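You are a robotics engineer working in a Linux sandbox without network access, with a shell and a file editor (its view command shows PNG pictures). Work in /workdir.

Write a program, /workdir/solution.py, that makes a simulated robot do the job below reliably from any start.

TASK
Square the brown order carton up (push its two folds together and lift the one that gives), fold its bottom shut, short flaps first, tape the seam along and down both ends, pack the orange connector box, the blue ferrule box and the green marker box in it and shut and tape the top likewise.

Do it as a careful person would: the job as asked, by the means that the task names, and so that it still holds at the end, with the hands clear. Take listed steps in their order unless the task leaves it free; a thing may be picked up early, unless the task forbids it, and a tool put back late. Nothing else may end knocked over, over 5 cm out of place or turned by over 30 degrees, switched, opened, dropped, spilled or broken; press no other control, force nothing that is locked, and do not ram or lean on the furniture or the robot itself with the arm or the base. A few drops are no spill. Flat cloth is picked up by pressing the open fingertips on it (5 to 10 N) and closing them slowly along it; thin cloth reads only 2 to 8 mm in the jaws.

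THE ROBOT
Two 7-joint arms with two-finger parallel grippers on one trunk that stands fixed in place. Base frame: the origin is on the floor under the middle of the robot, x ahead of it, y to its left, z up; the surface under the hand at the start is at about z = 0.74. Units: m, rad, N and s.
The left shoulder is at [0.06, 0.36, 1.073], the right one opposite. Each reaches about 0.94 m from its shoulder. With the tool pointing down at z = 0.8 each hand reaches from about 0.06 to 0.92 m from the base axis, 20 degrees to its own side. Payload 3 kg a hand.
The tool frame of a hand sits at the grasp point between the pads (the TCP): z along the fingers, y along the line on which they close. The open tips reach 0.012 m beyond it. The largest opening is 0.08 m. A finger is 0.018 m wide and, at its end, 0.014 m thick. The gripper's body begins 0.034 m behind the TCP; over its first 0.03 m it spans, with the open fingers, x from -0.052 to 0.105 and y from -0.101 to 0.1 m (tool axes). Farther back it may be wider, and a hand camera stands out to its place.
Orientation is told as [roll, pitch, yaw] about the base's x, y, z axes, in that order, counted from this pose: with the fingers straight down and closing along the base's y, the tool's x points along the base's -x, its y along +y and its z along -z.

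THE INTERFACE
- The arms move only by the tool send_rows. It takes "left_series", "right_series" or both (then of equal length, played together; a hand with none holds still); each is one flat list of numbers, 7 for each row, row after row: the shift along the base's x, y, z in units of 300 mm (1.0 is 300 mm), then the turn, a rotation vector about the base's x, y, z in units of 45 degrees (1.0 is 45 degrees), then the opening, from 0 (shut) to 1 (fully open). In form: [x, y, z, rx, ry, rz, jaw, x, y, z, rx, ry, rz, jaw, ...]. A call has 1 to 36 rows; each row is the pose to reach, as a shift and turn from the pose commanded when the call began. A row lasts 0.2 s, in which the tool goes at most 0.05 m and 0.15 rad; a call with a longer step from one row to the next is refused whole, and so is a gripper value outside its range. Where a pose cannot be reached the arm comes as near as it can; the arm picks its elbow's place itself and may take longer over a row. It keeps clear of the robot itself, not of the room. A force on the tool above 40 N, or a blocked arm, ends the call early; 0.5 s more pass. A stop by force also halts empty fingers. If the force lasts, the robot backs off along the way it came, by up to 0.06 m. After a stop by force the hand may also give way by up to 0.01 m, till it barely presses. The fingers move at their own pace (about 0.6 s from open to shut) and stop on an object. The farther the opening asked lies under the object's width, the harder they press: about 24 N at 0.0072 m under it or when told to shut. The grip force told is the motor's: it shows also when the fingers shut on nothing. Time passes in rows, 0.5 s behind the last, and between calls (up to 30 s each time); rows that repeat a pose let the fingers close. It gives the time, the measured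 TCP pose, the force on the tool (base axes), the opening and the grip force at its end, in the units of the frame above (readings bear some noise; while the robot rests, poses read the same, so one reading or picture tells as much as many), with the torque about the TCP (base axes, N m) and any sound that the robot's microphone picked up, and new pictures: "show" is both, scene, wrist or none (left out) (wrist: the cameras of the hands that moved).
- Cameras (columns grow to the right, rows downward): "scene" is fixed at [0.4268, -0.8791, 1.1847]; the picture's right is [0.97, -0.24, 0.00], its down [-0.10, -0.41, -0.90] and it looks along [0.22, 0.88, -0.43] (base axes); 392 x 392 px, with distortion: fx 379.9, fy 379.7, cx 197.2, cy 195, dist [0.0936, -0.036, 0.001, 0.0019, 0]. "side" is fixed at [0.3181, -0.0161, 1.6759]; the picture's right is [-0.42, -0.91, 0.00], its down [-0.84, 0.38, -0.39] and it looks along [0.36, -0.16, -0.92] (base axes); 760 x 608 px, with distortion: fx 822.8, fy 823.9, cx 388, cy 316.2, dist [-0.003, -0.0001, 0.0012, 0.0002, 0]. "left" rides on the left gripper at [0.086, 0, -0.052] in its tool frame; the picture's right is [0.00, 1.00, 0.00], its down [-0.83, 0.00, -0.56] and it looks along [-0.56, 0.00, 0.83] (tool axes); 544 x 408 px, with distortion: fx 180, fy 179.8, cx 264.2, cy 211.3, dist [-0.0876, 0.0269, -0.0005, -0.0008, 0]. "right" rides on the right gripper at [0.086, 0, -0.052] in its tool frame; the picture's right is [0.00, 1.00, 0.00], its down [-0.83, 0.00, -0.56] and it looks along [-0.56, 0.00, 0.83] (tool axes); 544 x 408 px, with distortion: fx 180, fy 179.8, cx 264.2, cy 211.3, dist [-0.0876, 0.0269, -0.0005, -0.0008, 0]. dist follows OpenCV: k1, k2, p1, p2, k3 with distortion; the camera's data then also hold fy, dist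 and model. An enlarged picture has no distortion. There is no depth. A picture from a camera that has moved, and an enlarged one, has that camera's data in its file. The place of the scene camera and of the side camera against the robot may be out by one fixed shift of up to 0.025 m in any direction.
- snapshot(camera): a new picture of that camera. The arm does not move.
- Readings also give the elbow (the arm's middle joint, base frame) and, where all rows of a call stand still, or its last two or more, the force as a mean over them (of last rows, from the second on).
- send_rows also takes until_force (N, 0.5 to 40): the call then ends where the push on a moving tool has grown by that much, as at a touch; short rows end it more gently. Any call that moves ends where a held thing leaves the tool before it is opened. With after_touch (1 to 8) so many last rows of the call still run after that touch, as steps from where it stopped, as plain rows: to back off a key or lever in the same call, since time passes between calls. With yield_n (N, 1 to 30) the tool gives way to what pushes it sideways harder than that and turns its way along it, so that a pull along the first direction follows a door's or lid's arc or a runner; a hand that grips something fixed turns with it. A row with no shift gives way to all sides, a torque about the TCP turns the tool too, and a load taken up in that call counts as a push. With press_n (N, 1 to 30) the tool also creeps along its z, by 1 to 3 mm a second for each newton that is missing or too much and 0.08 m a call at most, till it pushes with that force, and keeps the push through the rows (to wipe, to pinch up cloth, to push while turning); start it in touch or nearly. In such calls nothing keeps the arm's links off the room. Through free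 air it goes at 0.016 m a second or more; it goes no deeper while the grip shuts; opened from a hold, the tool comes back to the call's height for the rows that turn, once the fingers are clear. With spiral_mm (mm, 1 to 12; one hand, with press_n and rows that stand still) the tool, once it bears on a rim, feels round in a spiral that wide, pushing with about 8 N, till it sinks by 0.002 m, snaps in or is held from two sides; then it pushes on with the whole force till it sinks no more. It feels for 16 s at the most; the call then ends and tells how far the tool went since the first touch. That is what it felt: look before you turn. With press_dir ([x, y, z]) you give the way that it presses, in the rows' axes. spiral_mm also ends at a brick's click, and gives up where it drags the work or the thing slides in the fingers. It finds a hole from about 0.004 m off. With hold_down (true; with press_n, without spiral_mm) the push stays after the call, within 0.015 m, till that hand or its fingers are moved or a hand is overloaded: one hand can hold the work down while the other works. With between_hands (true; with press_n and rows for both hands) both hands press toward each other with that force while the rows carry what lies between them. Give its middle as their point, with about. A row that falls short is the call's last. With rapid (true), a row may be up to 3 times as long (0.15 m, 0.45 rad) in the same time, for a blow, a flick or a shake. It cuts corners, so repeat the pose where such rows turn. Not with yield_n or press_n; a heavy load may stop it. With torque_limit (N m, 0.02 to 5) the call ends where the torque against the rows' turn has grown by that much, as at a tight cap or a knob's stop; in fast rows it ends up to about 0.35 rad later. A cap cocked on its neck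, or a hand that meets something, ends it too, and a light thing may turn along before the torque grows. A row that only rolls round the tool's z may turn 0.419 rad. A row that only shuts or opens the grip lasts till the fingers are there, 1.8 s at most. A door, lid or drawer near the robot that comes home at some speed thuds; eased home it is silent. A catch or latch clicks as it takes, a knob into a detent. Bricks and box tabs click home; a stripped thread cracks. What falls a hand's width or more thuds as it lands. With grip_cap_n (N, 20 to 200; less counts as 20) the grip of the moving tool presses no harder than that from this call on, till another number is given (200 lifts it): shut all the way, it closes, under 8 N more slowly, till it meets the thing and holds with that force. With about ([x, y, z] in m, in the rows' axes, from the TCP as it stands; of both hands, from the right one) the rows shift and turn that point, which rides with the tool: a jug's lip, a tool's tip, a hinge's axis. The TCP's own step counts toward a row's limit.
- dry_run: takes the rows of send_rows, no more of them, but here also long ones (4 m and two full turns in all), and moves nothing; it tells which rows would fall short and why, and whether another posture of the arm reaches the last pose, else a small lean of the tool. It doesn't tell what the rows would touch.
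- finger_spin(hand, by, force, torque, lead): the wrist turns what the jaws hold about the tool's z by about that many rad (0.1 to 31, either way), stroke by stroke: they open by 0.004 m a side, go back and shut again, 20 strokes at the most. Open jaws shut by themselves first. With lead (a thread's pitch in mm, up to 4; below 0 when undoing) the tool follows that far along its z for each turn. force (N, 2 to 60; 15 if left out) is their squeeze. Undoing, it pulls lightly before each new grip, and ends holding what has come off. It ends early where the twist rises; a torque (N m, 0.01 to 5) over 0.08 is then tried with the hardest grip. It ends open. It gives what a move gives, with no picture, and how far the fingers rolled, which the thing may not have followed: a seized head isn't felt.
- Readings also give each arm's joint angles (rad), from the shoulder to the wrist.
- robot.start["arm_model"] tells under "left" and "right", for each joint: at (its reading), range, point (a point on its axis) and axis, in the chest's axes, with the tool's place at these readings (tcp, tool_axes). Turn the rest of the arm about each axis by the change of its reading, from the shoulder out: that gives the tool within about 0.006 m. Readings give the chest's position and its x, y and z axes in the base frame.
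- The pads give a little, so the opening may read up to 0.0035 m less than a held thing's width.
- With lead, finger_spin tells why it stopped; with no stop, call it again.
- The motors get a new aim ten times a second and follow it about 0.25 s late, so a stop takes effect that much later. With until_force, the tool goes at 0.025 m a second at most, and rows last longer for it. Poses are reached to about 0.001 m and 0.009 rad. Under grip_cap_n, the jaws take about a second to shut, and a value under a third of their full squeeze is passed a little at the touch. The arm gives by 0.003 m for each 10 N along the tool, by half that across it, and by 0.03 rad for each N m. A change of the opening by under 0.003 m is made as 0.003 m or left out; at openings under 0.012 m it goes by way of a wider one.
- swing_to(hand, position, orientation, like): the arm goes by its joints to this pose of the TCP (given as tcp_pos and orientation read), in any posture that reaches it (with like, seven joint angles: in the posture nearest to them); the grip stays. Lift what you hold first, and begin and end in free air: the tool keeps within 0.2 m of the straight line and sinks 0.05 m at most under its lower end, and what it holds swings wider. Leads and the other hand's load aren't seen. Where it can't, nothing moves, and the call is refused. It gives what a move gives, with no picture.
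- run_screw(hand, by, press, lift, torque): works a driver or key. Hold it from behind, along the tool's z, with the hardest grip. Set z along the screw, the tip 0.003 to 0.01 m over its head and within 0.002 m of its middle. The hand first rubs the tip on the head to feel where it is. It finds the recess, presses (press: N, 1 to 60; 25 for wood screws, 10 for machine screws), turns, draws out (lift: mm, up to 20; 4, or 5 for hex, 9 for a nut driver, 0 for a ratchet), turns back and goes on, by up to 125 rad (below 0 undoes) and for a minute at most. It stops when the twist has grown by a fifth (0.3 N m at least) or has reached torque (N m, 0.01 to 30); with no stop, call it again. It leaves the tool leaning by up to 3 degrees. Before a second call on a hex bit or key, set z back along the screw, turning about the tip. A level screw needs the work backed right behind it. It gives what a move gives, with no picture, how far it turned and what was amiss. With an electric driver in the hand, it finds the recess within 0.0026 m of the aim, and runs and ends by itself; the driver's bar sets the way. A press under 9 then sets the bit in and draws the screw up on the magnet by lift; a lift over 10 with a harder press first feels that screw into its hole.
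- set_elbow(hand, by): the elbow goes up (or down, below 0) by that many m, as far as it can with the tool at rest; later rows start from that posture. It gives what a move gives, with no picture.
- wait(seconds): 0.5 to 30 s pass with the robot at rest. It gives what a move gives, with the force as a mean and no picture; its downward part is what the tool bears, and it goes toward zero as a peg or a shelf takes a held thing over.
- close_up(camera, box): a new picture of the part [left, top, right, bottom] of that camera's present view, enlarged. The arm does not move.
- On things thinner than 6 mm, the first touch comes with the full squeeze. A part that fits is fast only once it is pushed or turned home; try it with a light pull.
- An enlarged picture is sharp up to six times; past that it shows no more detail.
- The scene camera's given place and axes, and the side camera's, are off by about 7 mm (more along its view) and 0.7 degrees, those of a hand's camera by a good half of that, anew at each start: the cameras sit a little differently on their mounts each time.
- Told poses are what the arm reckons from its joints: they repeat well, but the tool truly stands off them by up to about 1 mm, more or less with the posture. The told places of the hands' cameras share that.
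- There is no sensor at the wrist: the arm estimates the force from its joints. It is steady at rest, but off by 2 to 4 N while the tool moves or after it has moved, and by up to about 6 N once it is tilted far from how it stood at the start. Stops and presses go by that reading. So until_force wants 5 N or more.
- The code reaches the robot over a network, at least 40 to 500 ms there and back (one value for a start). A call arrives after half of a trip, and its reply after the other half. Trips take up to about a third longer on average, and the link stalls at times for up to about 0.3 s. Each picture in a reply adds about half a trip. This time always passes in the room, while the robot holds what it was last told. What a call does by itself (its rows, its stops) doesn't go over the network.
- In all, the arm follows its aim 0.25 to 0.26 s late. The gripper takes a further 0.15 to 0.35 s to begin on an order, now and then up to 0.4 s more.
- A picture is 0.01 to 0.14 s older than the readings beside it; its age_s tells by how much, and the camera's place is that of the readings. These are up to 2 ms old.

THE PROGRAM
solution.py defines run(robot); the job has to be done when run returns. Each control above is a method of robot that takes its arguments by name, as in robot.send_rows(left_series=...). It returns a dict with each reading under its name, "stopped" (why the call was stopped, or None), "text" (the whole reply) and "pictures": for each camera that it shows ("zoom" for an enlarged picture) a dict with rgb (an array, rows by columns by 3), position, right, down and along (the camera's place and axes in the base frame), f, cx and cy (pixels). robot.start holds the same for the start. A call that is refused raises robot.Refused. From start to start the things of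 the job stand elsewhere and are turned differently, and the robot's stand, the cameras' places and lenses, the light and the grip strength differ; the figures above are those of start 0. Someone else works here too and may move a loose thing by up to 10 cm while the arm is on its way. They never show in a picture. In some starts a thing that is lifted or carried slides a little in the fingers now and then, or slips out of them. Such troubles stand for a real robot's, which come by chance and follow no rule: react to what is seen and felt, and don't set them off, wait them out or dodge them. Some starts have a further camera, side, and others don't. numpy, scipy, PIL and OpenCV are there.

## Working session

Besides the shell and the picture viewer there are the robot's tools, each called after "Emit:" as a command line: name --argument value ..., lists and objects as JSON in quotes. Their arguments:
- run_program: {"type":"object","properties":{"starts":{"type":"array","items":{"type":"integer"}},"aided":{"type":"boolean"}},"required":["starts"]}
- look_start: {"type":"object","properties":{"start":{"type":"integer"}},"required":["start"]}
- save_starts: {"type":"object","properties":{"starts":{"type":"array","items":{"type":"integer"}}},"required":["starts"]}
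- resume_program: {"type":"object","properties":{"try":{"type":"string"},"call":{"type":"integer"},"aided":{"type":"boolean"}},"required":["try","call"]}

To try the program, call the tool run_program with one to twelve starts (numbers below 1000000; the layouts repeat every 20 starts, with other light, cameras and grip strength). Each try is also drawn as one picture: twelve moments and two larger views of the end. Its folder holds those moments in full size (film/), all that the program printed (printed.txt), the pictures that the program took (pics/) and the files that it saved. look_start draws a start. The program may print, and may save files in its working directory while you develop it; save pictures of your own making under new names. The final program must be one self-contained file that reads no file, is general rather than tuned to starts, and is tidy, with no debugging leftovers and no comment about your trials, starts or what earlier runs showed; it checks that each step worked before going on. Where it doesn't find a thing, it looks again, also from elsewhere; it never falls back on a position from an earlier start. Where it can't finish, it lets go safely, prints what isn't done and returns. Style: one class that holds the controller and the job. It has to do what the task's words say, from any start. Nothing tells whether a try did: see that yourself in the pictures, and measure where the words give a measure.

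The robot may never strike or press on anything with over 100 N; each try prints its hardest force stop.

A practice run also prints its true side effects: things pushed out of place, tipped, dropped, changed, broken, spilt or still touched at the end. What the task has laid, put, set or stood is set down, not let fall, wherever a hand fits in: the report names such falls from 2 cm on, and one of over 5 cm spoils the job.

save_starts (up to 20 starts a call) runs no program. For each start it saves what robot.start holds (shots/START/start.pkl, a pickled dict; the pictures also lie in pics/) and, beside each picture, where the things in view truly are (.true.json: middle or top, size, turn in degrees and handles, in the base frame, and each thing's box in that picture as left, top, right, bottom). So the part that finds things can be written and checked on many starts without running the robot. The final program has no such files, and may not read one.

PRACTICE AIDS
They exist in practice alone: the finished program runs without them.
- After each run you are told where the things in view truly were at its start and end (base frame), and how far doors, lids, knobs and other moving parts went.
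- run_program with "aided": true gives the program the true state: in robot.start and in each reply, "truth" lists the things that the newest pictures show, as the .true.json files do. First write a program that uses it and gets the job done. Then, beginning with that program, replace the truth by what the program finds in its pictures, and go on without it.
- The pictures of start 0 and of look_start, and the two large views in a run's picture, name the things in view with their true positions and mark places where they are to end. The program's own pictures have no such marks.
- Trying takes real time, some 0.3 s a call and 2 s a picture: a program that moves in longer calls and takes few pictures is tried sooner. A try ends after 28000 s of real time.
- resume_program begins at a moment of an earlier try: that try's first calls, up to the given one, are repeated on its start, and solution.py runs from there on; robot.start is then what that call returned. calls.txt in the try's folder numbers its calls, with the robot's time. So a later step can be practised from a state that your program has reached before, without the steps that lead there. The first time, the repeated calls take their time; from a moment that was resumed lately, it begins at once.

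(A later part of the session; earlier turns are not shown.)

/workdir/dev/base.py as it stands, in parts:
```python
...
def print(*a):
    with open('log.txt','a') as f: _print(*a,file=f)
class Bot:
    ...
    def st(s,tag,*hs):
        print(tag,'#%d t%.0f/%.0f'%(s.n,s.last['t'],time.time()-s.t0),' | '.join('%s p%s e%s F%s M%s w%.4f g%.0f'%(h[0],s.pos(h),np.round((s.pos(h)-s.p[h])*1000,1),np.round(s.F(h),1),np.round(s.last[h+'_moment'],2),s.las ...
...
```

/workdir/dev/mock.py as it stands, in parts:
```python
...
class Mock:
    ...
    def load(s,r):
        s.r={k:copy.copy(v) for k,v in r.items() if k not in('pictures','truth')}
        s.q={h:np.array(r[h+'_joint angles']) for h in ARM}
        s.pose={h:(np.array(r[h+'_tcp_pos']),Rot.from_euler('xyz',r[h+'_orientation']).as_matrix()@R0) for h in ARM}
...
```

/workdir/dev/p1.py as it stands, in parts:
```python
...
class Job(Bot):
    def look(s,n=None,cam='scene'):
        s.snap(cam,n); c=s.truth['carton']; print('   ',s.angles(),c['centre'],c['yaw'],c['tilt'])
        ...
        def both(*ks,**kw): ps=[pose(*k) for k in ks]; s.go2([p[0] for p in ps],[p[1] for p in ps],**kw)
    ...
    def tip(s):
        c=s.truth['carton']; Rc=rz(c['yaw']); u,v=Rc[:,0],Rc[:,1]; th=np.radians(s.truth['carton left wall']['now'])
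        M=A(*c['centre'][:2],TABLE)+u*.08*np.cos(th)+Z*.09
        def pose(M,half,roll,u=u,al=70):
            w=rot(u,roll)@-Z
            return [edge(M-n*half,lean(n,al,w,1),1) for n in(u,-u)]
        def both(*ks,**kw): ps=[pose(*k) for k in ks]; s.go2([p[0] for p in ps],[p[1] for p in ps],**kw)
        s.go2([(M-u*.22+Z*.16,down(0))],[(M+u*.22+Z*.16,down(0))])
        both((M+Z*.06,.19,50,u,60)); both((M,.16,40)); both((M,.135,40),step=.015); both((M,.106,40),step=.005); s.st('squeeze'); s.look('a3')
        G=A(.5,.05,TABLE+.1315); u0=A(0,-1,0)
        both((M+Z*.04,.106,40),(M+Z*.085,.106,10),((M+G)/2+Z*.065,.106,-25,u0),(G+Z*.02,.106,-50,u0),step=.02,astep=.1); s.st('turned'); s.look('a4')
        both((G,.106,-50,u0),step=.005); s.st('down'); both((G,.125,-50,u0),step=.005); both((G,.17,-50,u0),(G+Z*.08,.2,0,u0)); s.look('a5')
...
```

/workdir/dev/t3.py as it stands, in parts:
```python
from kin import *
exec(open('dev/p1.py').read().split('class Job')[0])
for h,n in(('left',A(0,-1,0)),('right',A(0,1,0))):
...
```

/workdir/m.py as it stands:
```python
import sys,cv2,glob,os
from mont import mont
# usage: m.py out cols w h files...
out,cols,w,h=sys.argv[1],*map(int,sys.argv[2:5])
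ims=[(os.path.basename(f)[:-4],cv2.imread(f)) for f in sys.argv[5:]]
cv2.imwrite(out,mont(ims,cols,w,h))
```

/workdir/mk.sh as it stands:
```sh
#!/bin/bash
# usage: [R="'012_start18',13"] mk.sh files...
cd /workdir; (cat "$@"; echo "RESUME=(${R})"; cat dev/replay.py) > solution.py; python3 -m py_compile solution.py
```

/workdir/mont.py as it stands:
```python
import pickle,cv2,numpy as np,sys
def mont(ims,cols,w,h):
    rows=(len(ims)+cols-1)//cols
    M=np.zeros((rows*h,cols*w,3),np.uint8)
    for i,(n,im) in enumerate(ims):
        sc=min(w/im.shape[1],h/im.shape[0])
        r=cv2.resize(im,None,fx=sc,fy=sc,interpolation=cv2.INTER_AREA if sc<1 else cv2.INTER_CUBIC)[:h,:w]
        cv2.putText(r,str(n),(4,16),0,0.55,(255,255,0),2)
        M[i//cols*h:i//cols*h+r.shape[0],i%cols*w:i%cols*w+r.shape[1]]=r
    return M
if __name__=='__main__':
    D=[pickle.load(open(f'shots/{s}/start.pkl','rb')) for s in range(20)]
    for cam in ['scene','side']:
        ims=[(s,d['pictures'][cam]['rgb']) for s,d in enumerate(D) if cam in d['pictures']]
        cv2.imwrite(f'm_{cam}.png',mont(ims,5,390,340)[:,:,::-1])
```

```bash
cd /workdir; ./lg 230; ./vw 4 400 400 'a*.png'
```

```text
/workdir/runs/020_start18
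press #9 t35/57 l p[ 0.5501 -0.1219  0.763 ] e[-0.1  0.1  4. ] F[-4.6  4.6  6.8] M[ 0.06 -0.44  0.01] w0.0000 g28 | r p[ 0.5454 -0.4221  0.7634] e[ 0.4 -0.1  4.4] F[-5.4 -1.3 13.3] M[ 0.17 -0.05  0.02] w0.0000 g27 
dragged #10 t40/70 l p[0.471  0.1478 0.7623] e[ 1.  -2.2  3.3] F[-0.2 -0.5  6.4] M[-0.21 -0.09 -0.09] w0.0000 g29 | r p[ 0.472  -0.1515  0.7642] e[ 2.  -1.5  5.2] F[ 1.8 -8.3 12.3] M[ 0.09  0.13 -0.09] w0.0000 g26 
    kbf=0 ktf=0 kw=178 fbf=0 ftf=0 lbf=0 ltf=0 lw=2 rbf=0 rtf=0 rw=2 [0.471, 0.079, 0.743] -90.0 0
sq #15 t46/81 l p[0.4715 0.199  0.7549] e[0.5 4.4 0.6] F[-0.6 15.8 -0.4] M[-0.04 -0.07 -0.2 ] w0.0798 g0 | r p[ 0.4715 -0.201   0.7582] e[ 0.5 -6.4 -0.4] F[  0.  -16.7   1.8] M[-0.09  0.16  0.2 ] w0.0801 g0 
th45 #16 t50/91 l p[0.471  0.1979 0.7542] e[ 0.   3.3 -0.1] F[-0.7 12.8 -1.5] M[-0.02 -0.09  0.  ] w0.0798 g0 | r p[ 0.4721 -0.1594  0.8645] e[ 1.1 -2.7  1.7] F[ -0.7 -11.4   6.9] M[ 0.04 -0.16  0.11] w0.0801 g0 
88 #17 t53/101 l p[0.4706 0.2034 0.76  ] e[-0.4  0.1  1.3] F[-1.5  5.3  1.4] M[-0.42 -0.19  0.13] w0.0798 g0 | r p[ 0.4722 -0.0467  0.9172] e[ 1.2 -0.   6.2] F[-0.7 -5.2 15.2] M[0.21 0.37 0.03] w0.0801 g0 
    kbf=0 ktf=0 kw=90 fbf=0 ftf=0 lbf=0 ltf=0 lw=90 rbf=0 rtf=0 rw=90 [0.472, 0.078, 0.748] -90.0 4
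124 #20 t58/115 l p[0.4704 0.3914 0.9081] e[-0.6 -0.2 -0.1] F[ 0.   2.8 -1. ] M[-0.34  0.03 -0.03] w0.0798 g0 | r p[0.4714 0.0526 0.882 ] e[ 0.4 -0.3  0.5] F[ 0.3 -2.2  3.4] M[ 0.33 -0.07 -0.02] w0.0801 g0 
    kbf=0 ktf=0 kw=50 fbf=0 ftf=0 lbf=0 ltf=0 lw=130 rbf=0 rtf=0 rw=130 [0.471, 0.065, 0.742] -90.0 0
    kbf=0 ktf=0 kw=114 fbf=0 ftf=0 lbf=0 ltf=0 lw=66 rbf=0 rtf=0 rw=66 [0.471, 0.065, 0.742] -90.0 0
squeeze #28 t72/144 l p[0.4736 0.1604 0.8282] e[-0.2  7.7  1.5] F[-4.7 24.5  7.4] M[-0.81  0.27 -0.4 ] w0.0794 g0 | r p[ 0.4754 -0.0958  0.8278] e[ 1.6 -7.8  1.1] F[ -0.7 -16.8   6.9] M[ 0.18 -0.16 -0.2 ] w0.0801 g0 
    kbf=0 ktf=0 kw=94 fbf=0 ftf=0 lbf=0 ltf=0 lw=86 rbf=0 rtf=0 rw=86 [0.473, 0.038, 0.742] -88.0 0
turned #30 t77/158 l p[0.4966 0.1707 0.8883] e[-0.1  0.3 -0.4] F[-1.   0.2 -0.6] M[-0.29  0.03  0.32] w0.0798 g0 | r p[ 0.4965 -0.0711  0.8885] e[-0.2 -0.7 -0.2] F[-4.1  0.1  1.4] M[-0.1  -0.18 -0.13] w0.0801 g0 
    kbf=0 ktf=0 kw=144 fbf=0 ftf=1 lbf=0 ltf=1 lw=36 rbf=-0 rtf=1 rw=36 [0.441, 0.172, 0.742] -87.0 0
down #32 t79/163 l p[0.496  0.1703 0.8688] e[-0.7 -0.1  0.1] F[-0.7  1.  -1.1] M[-0.45  0.04  0.27] w0.0798 g0 | r p[ 0.497  -0.0711  0.8681] e[ 0.3 -0.7 -0.6] F[-1.8 -0.9  1.3] M[-0.17 -0.18 -0.22] w0.0801 g0 
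    kbf=0 ktf=0 kw=144 fbf=0 ftf=1 lbf=0 ltf=1 lw=36 rbf=-0 rtf=1 rw=36 [0.436, 0.181, 0.742] -86.0 0
```

View /workdir/v.png

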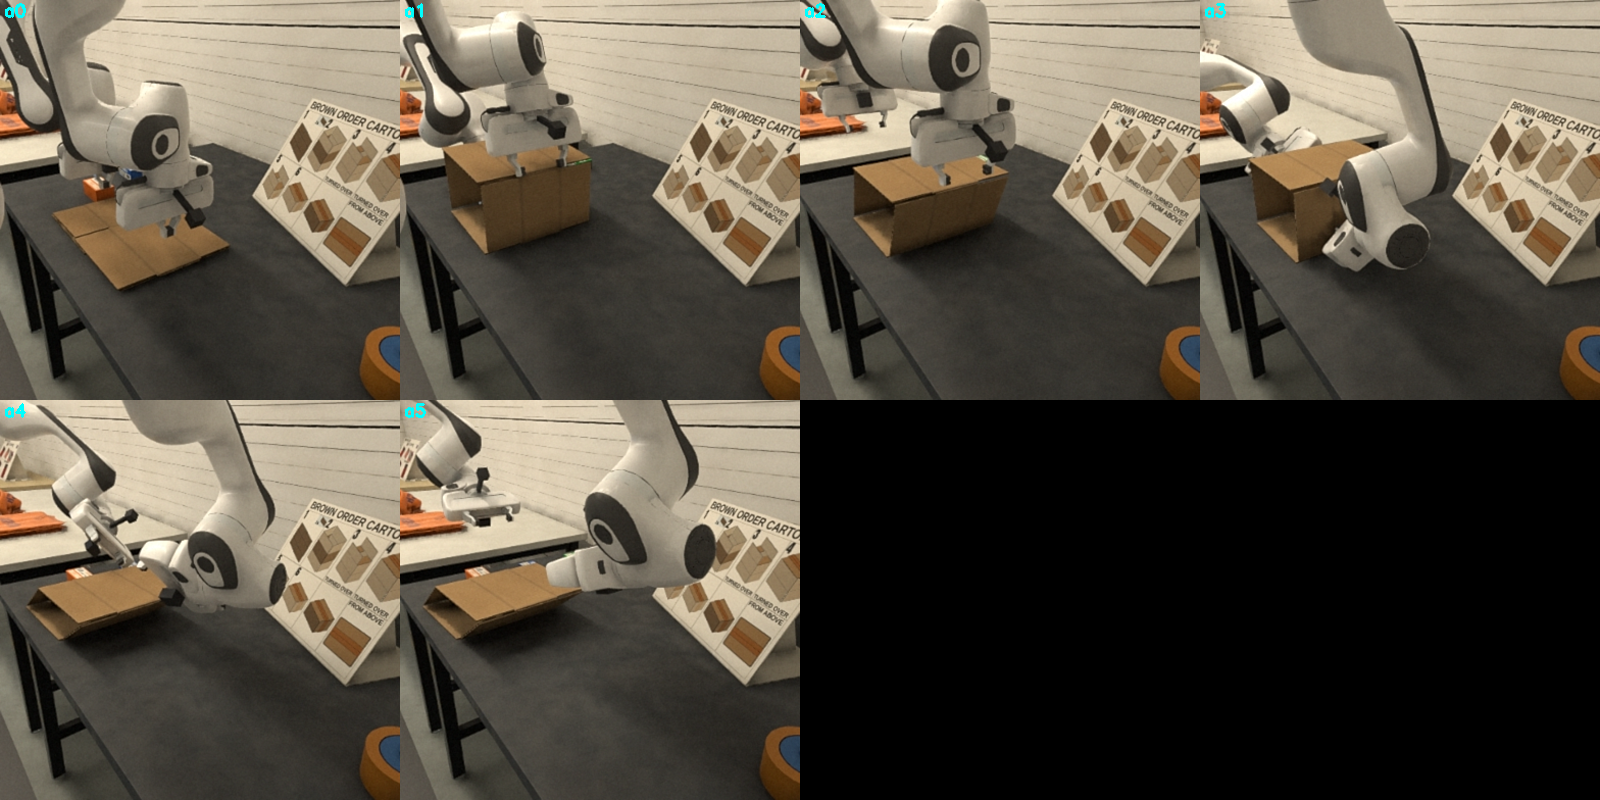

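```bash
cd /workdir; python m.py v.png 6 262 262 runs/020_start18/film/*.png; cut -c1-150 runs/020_start18/calls.txt | head -12; python - <<'E'
import pickle
for i in range(1,7):
    n,r=pickle.load(open('/workdir/runs/020_start18/rep/%d.pkl'%i,'rb')); print(i,r['t'],r['left_tcp_pos'],r['left_grip_width'],r['left_grasp_force'],r['left_contact_force'],[l for l in r['text'].split('\n') if not l.startswith(('left_','right_','t:','chest'))])
for i in (29,30):
    n,r=pickle.load(open('/workdir/runs/020_start18/rep/%d.pkl'%i,'rb')); print([l for l in r['text'].split('\n') if not l.startswith(('left_','right_','t:','chest'))])
E
```

```text
1 5.4 s send_rows
2 9.8 s send_rows
3 14.2 s send_rows
4 18.7 s send_rows
5 23.4 s send_rows
6 27.9 s send_rows
7 31.7 s send_rows
8 33.5 s send_rows
9 34.9 s send_rows
10 40.3 s send_rows
11 41.3 s send_rows
12 41.5 s snapshot
1 5.4 [0.592, 0.0978, 0.7577] 0.0465 36.9 [-0.5, 0.8, -1.6] ["left joints allow a turn about the tool's z of: [2.793, -4.014]"]
2 9.8 [0.7996, 0.32, 0.8289] 0.0794 0.1 [-1.6, 1.4, -1.2] ["left joints allow a turn about the tool's z of: [2.443, -3.84]"]
3 14.2 [0.4875, 0.1469, 0.7662] 0.0 28.4 [-1.0, 0.3, -1.9] ["left joints allow a turn about the tool's z of: [3.665, -3.491]"]
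4 18.7 [0.7144, 0.3192, 0.8364] 0.0801 0.1 [0.1, 1.5, -1.0] ["left joints allow a turn about the tool's z of: [2.618, -4.014]"]
5 23.4 [0.3436, 0.0979, 0.7618] 0.0486 37.1 [0.5, 1.3, -1.9] ["left joints allow a turn about the tool's z of: [3.316, -4.189]"]
6 27.9 [0.63, 0.3199, 0.8331] 0.0798 0.1 [-0.4, 1.1, -2.0] ["left joints allow a turn about the tool's z of: [2.793, -4.189]"]
['taken']
["left joints allow a turn about the tool's z of: [6.109, -0.524]", "right joints allow a turn about the tool's z of: [0.698, -4.887]"]
```

View /workdir/v.png

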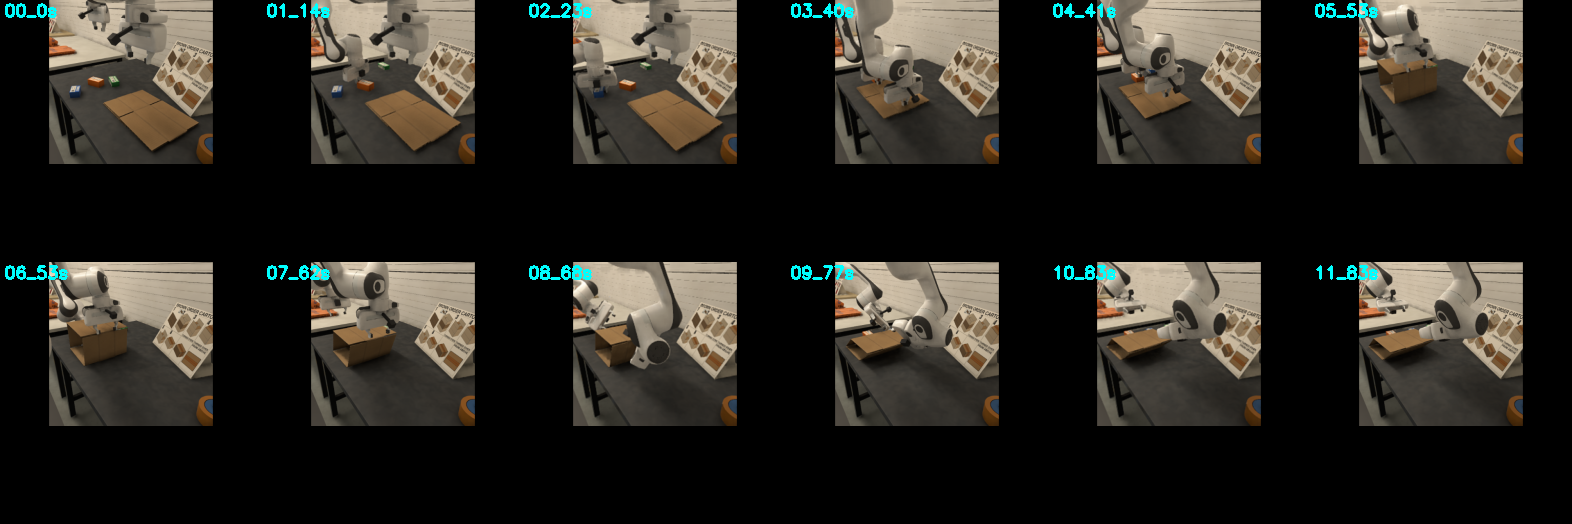

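```bash
cd /workdir; python - <<'E'
s=open('dev/p1.py').read()
s=s.replace("both((M,.106,40),step=.005); s.st('squeeze'); s.look('a3')","""s.look(); both((M,.111,40),step=.005); s.st('squeeze'); s.look('b0')
        for i,(z,r) in enumerate(((.015,40),(.04,40),(.06,25),(.08,10),(.08,-10),(.07,-30),(.06,-50))):
            both((M+Z*z,.111,r),step=.015,astep=.08); s.st('lift'); s.look('b%d'%(i+1))
        return""")
open('dev/p1t.py','w').write(s)
E
R="'020_start18',27" ./mk.sh dev/base.py dev/p1t.py; python dev/mock.py 18
```

```text
mock 18: calls 44, t 86 
```

Emit:
resume_program --try "020_start18" --call 27 --aided true

```text
start 18: the program ran to its end; ended at 84 s after 17 calls; force stops 0; side effects: oc carton left top is still touched; oc carton back top is still touched; picture: runs/021_start18/film.png
truly, at the start (base frame, m): brown order carton middle [0.549, -0.192, 0.742], turned -91.0 degrees; orange connector box middle [0.489, 0.146, 0.76], turned 115.0 degrees; brown order carton inside top [0.504, -0.191, 0.823], turned -91.0 degrees; blue ferrule box middle [0.344, 0.098, 0.758], turned -116.0 degrees; green marker box middle [0.592, 0.098, 0.756], turned -107.0 degrees; brown order carton back bottom flap middle [0.454, -0.35, 0.751], turned to 0.0 degrees (shut 90.0, open 0.0); brown order carton right bottom flap middle [0.457, -0.38, 0.745], turned to -0.0 degrees (shut 90.0, open 0.0); brown order carton back wall middle [0.546, -0.352, 0.751], turned to 178.0 degrees (shut 90.0, open 0.0); brown order carton right wall middle [0.545, -0.382, 0.745], turned to 2.0 degrees (shut 90.0, open 0.0); brown order carton front bottom flap middle [0.458, -0.19, 0.742], turned to 0.0 degrees (shut 90.0, open 0.0); brown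 order carton left bottom flap middle [0.462, -0.16, 0.748], turned to 0.0 degrees (shut 90.0, open 0.0); brown order carton back top flap middle [0.637, -0.354, 0.751], turned to 0.0 degrees (shut 90.0, open 0.0); brown order carton left wall middle [0.55, -0.162, 0.748], turned to 2.0 degrees (shut 90.0, open 0.0); brown order carton right top flap middle [0.632, -0.384, 0.745], turned to -0.0 degrees (shut 90.0, open 0.0); brown order carton front top flap middle [0.64, -0.194, 0.742], turned to 0.0 degrees (shut 90.0, open 0.0); brown order carton left top flap middle [0.637, -0.164, 0.748], turned to 0.0 degrees (shut 90.0, open 0.0)
truly, at the end (base frame, m): brown order carton middle [0.422, 0.147, 0.742], turned -87.0 degrees; orange connector box middle [0.472, 0.306, 0.76], turned 89.0 degrees; brown order carton inside top [0.377, 0.145, 0.824], turned -87.0 degrees; blue ferrule box middle [0.63, 0.32, 0.758], turned -90.0 degrees; green marker box middle [0.8, 0.321, 0.756], turned -90.0 degrees; brown order carton left top flap middle [0.507, 0.2, 0.795], turned to 1.6 degrees (shut 90.0, open 0.0); brown order carton left wall middle [0.419, 0.196, 0.796], turned to 39.4 degrees (shut 90.0, open 0.0); brown order carton right wall middle [0.43, -0.026, 0.793], turned to 39.4 degrees (shut 90.0, open 0.0); brown order carton right top flap middle [0.517, -0.021, 0.793], turned to -0.0 degrees (shut 90.0, open 0.0); brown order carton back wall middle [0.428, 0.024, 0.847], turned to 140.6 degrees (shut 90.0, open 0.0); brown order carton back top flap middle [0.519, 0.028, 0.847], turned to 0.3 degrees (shut 90.0, open 0.0); brown order carton front top flap middle [0.513, 0.151, 0.742], turned to 0.4 degrees (shut 90.0, open 0.0); brown order carton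 left bottom flap middle [0.332, 0.192, 0.796], turned to 0.0 degrees (shut 90.0, open 0.0); brown order carton right bottom flap middle [0.343, -0.03, 0.793], turned to 0.0 degrees (shut 90.0, open 0.0); brown order carton back bottom flap middle [0.336, 0.019, 0.847], turned to 0.0 degrees (shut 90.0, open 0.0); brown order carton front bottom flap middle [0.33, 0.143, 0.742], turned to 0.4 degrees (shut 90.0, open 0.0)
truly, parts that move: brown order carton back bottom flap turns from 90 (shut) to 0 (open) degrees: 0 at the start, 0 to 0 on the way, 0 at the end; brown order carton right bottom flap turns from 90 (shut) to 0 (open) degrees: -0 at the start, -0 to -0 on the way, 0 at the end; brown order carton back wall turns from 90 (shut) to 0 (open) degrees: 178 at the start, 50.1 to 178 on the way, 140.6 at the end; brown order carton right wall turns from 90 (shut) to 0 (open) degrees: 2 at the start, 2 to 129.9 on the way, 39.4 at the end; brown order carton front bottom flap turns from 90 (shut) to 0 (open) degrees: 0 at the start, 0 to 0.5 on the way, 0.4 at the end; brown order carton left bottom flap turns from 90 (shut) to 0 (open) degrees: 0 at the start, 0 to 0 on the way, 0 at the end; brown order carton back top flap turns from 90 (shut) to 0 (open) degrees: 0 at the start, 0 to 0.3 on the way, 0.3 at the end; brown order carton left wall turns from 90 (shut) to 0 (open) degrees: 2 at the start, 2 to 129.9 on the way, 39.4 at the end
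```

```bash
cd /workdir; ./lg 230; ./vw 4 400 400 'b*.png'
```

```text
/workdir/runs/021_start18
======== live from here 27
    kbf=0 ktf=0 kw=114 fbf=0 ftf=0 lbf=0 ltf=0 lw=66 rbf=0 rtf=0 rw=66 [0.47, 0.065, 0.742] -90.0 0
squeeze #29 t72/4 l p[0.4728 0.1621 0.8283] e[-1.   4.4  1.6] F[-4.5 15.4  5.5] M[-0.56  0.39 -0.35] w0.0794 g0 | r p[ 0.475  -0.0966  0.8276] e[ 1.2 -3.6  0.9] F[-1.6 -7.1  3.7] M[ 0.11 -0.2  -0.49] w0.0801 g1 
    kbf=0 ktf=0 kw=96 fbf=0 ftf=0 lbf=0 ltf=0 lw=84 rbf=0 rtf=0 rw=84 [0.473, 0.043, 0.742] -88.0 0
lift #31 t73/7 l p[0.4738 0.1602 0.841 ] e[ 0.   2.5 -0.7] F[-1.9 10.3 -2.6] M[-0.54  0.25  0.05] w0.0798 g0 | r p[ 0.4749 -0.0962  0.841 ] e[ 1.1 -3.2 -0.7] F[-2.5 -5.9 -0.5] M[ 0.   -0.25 -0.13] w0.0801 g0 
    kbf=0 ktf=0 kw=93 fbf=0 ftf=0 lbf=0 ltf=0 lw=87 rbf=0 rtf=0 rw=87 [0.473, 0.036, 0.754] -88.0 0
lift #33 t75/11 l p[0.474  0.1602 0.8664] e[ 0.2  2.5 -0.3] F[-0.2  8.7 -2.9] M[-0.75  0.23  0.03] w0.0798 g1 | r p[ 0.4744 -0.0961  0.8659] e[ 0.6 -3.1 -0.8] F[-2.1 -6.1 -0.8] M[ 0.05 -0.07 -0.24] w0.0801 g0 
    kbf=0 ktf=0 kw=92 fbf=0 ftf=0 lbf=0 ltf=0 lw=88 rbf=0 rtf=0 rw=88 [0.473, 0.036, 0.779] -88.0 0
lift #35 t76/17 l p[0.4723 0.1579 0.8863] e[-0.5  0.2  0.2] F[-2.4  3.5 -2.2] M[-0.61 -0.04  0.12] w0.0798 g0 | r p[ 0.4727 -0.0941  0.8852] e[-0.1 -1.1 -0.9] F[-2.4 -1.  -1.1] M[-0.08 -0.13  0.01] w0.0801 g0 
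    kbf=0 ktf=0 kw=107 fbf=0 ftf=1 lbf=0 ltf=0 lw=73 rbf=0 rtf=0 rw=73 [0.468, 0.058, 0.753] -85.0 6
lift #37 t78/22 l p[0.471  0.1575 0.9063] e[-0.8 -0.2  0.6] F[-1.1  3.2 -2.2] M[-0.45 -0.05  0.11] w0.0798 g0 | r p[ 0.4716 -0.0939  0.9056] e[-0.2 -0.9 -0.1] F[-2.8 -1.5 -1.1] M[-0.01 -0.19 -0.11] w0.0801 g0 
    kbf=0 ktf=0 kw=108 fbf=0 ftf=1 lbf=0 ltf=0 lw=72 rbf=0 rtf=0 rw=72 [0.458, 0.067, 0.753] -87.0 5
lift #39 t80/27 l p[0.47   0.158  0.9059] e[-0.2  0.3  0.2] F[-0.2  1.1 -2.4] M[-0.64  0.21  0.25] w0.0798 g0 | r p[ 0.4714 -0.0949  0.9078] e[ 1.2 -1.9  2.1] F[-2.5 -3.2  6.6] M[-0.17 -0.64 -0.19] w0.0798 g0 
    kbf=0 ktf=0 kw=112 fbf=0 ftf=1 lbf=0 ltf=0 lw=68 rbf=0 rtf=-0 rw=68 [0.451, 0.082, 0.743] -89.0 1
lift #41 t82/32 l p[0.4688 0.158  0.8965] e[-0.   0.3  0.3] F[-3.1  2.4 -1. ] M[-0.37  0.1   0.73] w0.0798 g0 | r p[ 0.4684 -0.0935  0.8962] e[-0.4 -0.5 -0. ] F[-3.4 -1.5  0.9] M[-0.15 -0.14 -0.24] w0.0801 g0 
    kbf=0 ktf=0 kw=129 fbf=0 ftf=1 lbf=0 ltf=1 lw=51 rbf=0 rtf=-0 rw=51 [0.439, 0.125, 0.742] -88.0 0
lift #43 t83/37 l p[0.4673 0.1585 0.888 ] e[-0.4  0.8  0.8] F[-2.8  4.2 -0.9] M[-0.69  0.12  0.76] w0.0794 g0 | r p[ 0.4679 -0.0938  0.8873] e[ 0.2 -0.8  0.1] F[-1.9 -2.7  1.8] M[-0.22 -0.23 -0.16] w0.0801 g0 
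    kbf=0 ktf=0 kw=141 fbf=0 ftf=0 lbf=0 ltf=2 lw=39 rbf=0 rtf=-0 rw=39 [0.422, 0.147, 0.742] -87.0 0
```

View /workdir/v.png

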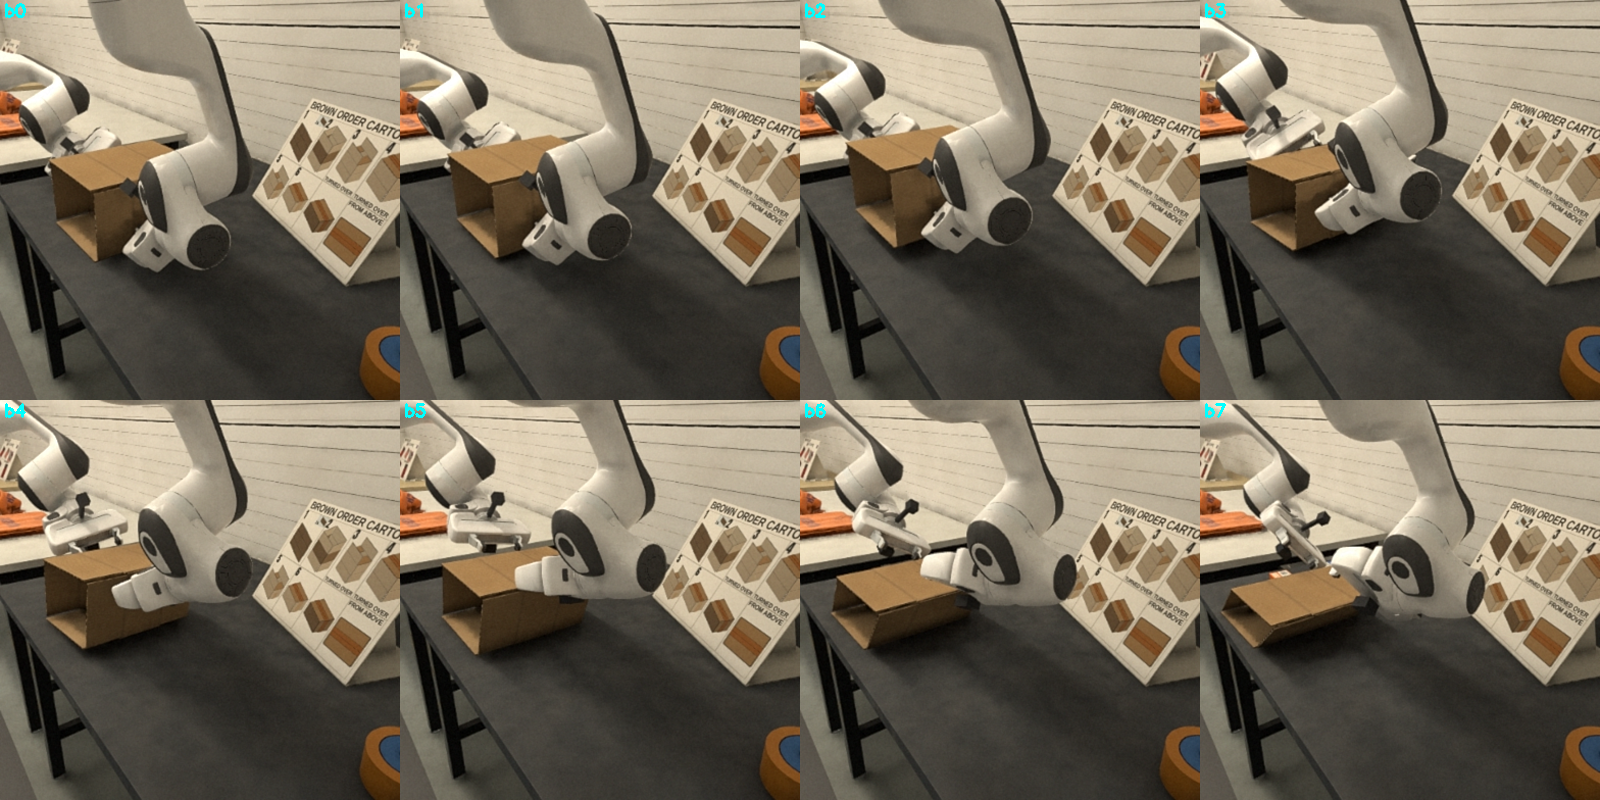

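```bash
cd /workdir; ls; ls dev runs; cat dev/base.py; cat mk.sh lg vw
```

```text
__pycache__
dev
lg
m.py
m_scene.png
m_side.png
mk.sh
mont.py
pics
rect.py
runs
shots
solution.py
start0
summ.py
v.png
v2.png
vw
dev:
base.py
e1.py
e2.py
e2_keep.py
g1.py
kin.py
mock.py
p1.py
p1t.py
replay.py
t1.py
t2.py
t3.py

runs:
002_start16
003_start12
004_start17
005_start15
006_start18
007_start18
008_start18
009_start18
010_start18
011_start18
012_start18
013_start18
014_start18
015_start18
016_start18
017_start12
017_start32
017_start52
018_start12
018_start32
018_start52
019_start12
019_start32
020_start18
021_start18
import numpy as np, cv2, json, pickle, os, time
from scipy.spatial.transform import Rotation as Rot, Slerp
R0=np.diag([-1.,1.,-1.])
Z=np.array([0,0,1.])
def A(*a): return np.array(a,float)
def rot(ax,deg): return Rot.from_rotvec(np.array(ax,float)/np.linalg.norm(ax)*np.radians(deg)).as_matrix()
def rz(d): return rot([0,0,1],d)
def ry(d): return rot([0,1,0],d)
def rx(d): return rot([1,0,0],d)
def down(yaw=0): return rz(yaw)@R0
def unit(v): v=np.array(v,float); return v/np.linalg.norm(v)
def frame(z,x):
    z=unit(z); x=np.array(x,float); x=unit(x-z*(x@z)); return np.c_[x,np.cross(z,x),z]
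def rv(R): return Rot.from_matrix(R).as_rotvec()
np.set_printoptions(precision=4,suppress=True,linewidth=160)
_print=print
def print(*a):
    with open('log.txt','a') as f: _print(*a,file=f)
class Bot:
    def __init__(s,robot):
        s.t0=time.time(); s.strict=True; s.r=robot; s.last=robot.start; s.n=0; s.truth={}
        s.p={};s.R={};s.j={}
        s.take(robot.start)
        for h in('left','right'):
            s.sync(h); s.j[h]=1.0 if s.last[h+'_grip_width']>0.079 and s.last[h+'_grasp_force']<2 else (0. if s.last[h+'_grasp_force']>2 else s.last[h+'_grip_width']/0.08)
    def take(s,r):
        if 'left_tcp_pos' in r: s.last=r
        for t in r.get('truth') or []: s.truth[t['name'].replace('brown order ','')]=t
        return r
    def pos(s,h): return np.array(s.last[h+'_tcp_pos'])
    def ori(s,h): return Rot.from_euler('xyz',s.last[h+'_orientation']).as_matrix()@R0
    def F(s,h): return np.array(s.last[h+'_contact_force'])
    def q(s,h): return np.array(s.last[h+'_joint angles'])
    def sync(s,h): s.p[h]=s.pos(h); s.R[h]=s.ori(h)
    def interp(s,h,wps,step,astep):
        out=[];p,R,j=s.p[h],s.R[h],s.j[h]
        for w in wps:
            p1=p if w[0] is None else np.array(w[0],float); R1=R if len(w)<2 or w[1] is None else w[1]; j1=j if len(w)<3 or w[2] is None else w[2]
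            d=rv(R1@R.T); n=max(1,int(np.ceil(max(np.linalg.norm(p1-p)/step,np.linalg.norm(d)/astep)-1e-6)))
            if len(w)>3: n=max(n,w[3])
            for i in range(1,n+1): out.append((p+(p1-p)*i/n,Rot.from_rotvec(d*i/n).as_matrix()@R,j1))
            p,R,j=p1,R1,j1
        return out
    def rows(s,rows,**kw):
        n=max(len(v) for v in rows.values())
        rows={h:v+[v[-1]]*(n-len(v)) for h,v in rows.items()}
        i=0
        while i<n:
            k=min(36,n-i)
            while True:
                big=max(np.linalg.norm(rv(v[m][1]@s.R[h].T)) for h,v in rows.items() for m in range(i,i+k))
                if big<2.9 or k==1: break
                k-=1
            a={}
            for h,v in rows.items():
                a[h+'_series']=[float(x) for (p,R,j) in v[i:i+k] for x in (*((p-s.p[h])/0.3),*(rv(R@s.R[h].T)/(np.pi/4)),j)]
            r=s.take(s.r.send_rows(**a,**kw)); s.n+=1
            for h,v in rows.items(): s.p[h],s.R[h],s.j[h]=v[i+k-1]
            for h in rows:
                if h+' hand out of reach' in r['text']: print('  REACH',[l for l in r['text'].split('\n') if 'out of reach' in l]); s.sync(h)
            if r['stopped']:
                print('  stop:',r['stopped'][:90])
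                for h in rows: s.sync(h)
                if 'as was asked' not in r['stopped'] and s.strict: s.st('ABORT'); s.snap('scene','abort'); raise RuntimeError('stop')
                return r
            i+=k
        return r
    def go(s,h,*wps,step=0.04,astep=0.14,**kw):
        return s.rows({h:s.interp(h,wps,step,astep)},**kw)
    def go2(s,L,Rr,step=0.04,astep=0.14,**kw):
        return s.rows({'left':s.interp('left',L,step,astep),'right':s.interp('right',Rr,step,astep)},**kw)
    def jaw(s,h,j,**kw): return s.rows({h:[(s.p[h],s.R[h],j)]},**kw)
    def swing(s,h,p,R,like=None):
        kw={} if like is None else {'like':[float(x) for x in like]}
        r=s.take(s.r.swing_to(hand=h,position=[float(x) for x in p],orientation=[float(x) for x in Rot.from_matrix(R@R0.T).as_euler('xyz')],**kw)); s.n+=1; s.sync(h); return r
    def snap(s,cam,name=None,box=None):
        r=s.take(s.r.snapshot(camera=cam) if box is None else s.r.close_up(camera=cam,box=[int(x) for x in box])); s.n+=1
        p=r['pictures'][cam if box is None else 'zoom']
        if name:
            cv2.imwrite(name+'.png',p['rgb'][:,:,::-1]); pickle.dump((p,dict(s.truth)),open(name+'.pkl','wb'))
        return p
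    def st(s,tag,*hs):
        print(tag,'#%d t%.0f/%.0f'%(s.n,s.last['t'],time.time()-s.t0),' | '.join('%s p%s e%s F%s M%s w%.4f g%.0f'%(h[0],s.pos(h),np.round((s.pos(h)-s.p[h])*1000,1),np.round(s.F(h),1),np.round(s.last[h+'_moment'],2),s.last[h+'_grip_width'],s.last[h+'_grasp_force']) for h in hs or('left','right')), [l for l in s.last['text'].split('\n') if not l.startswith(('left_','right_','t:','chest')) and 'joints allow' not in l and 'stop' not in l] or '')
    def angles(s):
        return ' '.join('%s=%.0f'%(''.join(w[0] if w!='back' else 'k' for w in n.split()[1:]),t['now']) for n,t in sorted(s.truth.items()) if 'now' in t)
def proj(p,X):
    X=np.atleast_2d(X)-p['position']; c=np.c_[X@p['right'],X@p['down'],X@p['along']]
    x,y=c[:,0]/c[:,2],c[:,1]/c[:,2]
    if 'dist' in p:
        k1,k2,p1,p2,k3=p['dist']; r2=x*x+y*y; k=1+k1*r2+k2*r2*r2+k3*r2**3
        x,y=x*k+2*p1*x*y+p2*(r2+2*x*x),y*k+p1*(r2+2*y*y)+2*p2*x*y
    return np.c_[p['f']*x+p['cx'],p.get('fy',p['f'])*y+p['cy']]
def boxfor(p,X,m=5):
    u=proj(p,X); h,w=p['rgb'].shape[:2]
    return [max(0,u[:,0].min()-m),max(0,u[:,1].min()-m),min(w,u[:,0].max()+m),min(h,u[:,1].max()+m)]
def cube(c,r): return np.array(c)+np.array([[a,b,d] for a in(-1,1) for b in(-1,1) for d in(-1,1)])*r
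CAM=A(0.086,0,-0.052); CAMDIR=A(-0.56,0,0.83)
def lookpose(target,dirn,dist,up):
    "tool pose such that camera looks along dirn at target; up = rough direction of tool x"
    Rc=frame(dirn,up); T=frame(CAMDIR,[1,0,0]); R=Rc@T.T
    return np.array(target)-unit(dirn)*dist-R@CAM,R
#!/bin/bash
# usage: [R="'012_start18',13"] mk.sh files...
cd /workdir; (cat "$@"; echo "RESUME=(${R})"; cat dev/replay.py) > solution.py; python3 -m py_compile solution.py
#!/bin/bash
n=$(ls /workdir/runs | tail -1 | cut -d_ -f1); for d in /workdir/runs/${n}_start${2:-*}; do echo $d; if grep -q '=== live' $d/log.txt; then sed -n '/=== live/,$p' $d/log.txt; else cat $d/log.txt; fi | cut -c1-${1:-240}; done
#!/bin/bash
# vw cols w h glob...
n=$(ls /workdir/runs | tail -1 | cut -d_ -f1); rm -f /workdir/v.png; c=$1;w=$2;h=$3; shift 3; python3 /workdir/m.py /workdir/v.png $c $w $h $(for d in /workdir/runs/${n}_start${S:-*}; do for g in "$@"; do ls $d/$g 2>/dev/null; done; done)
```

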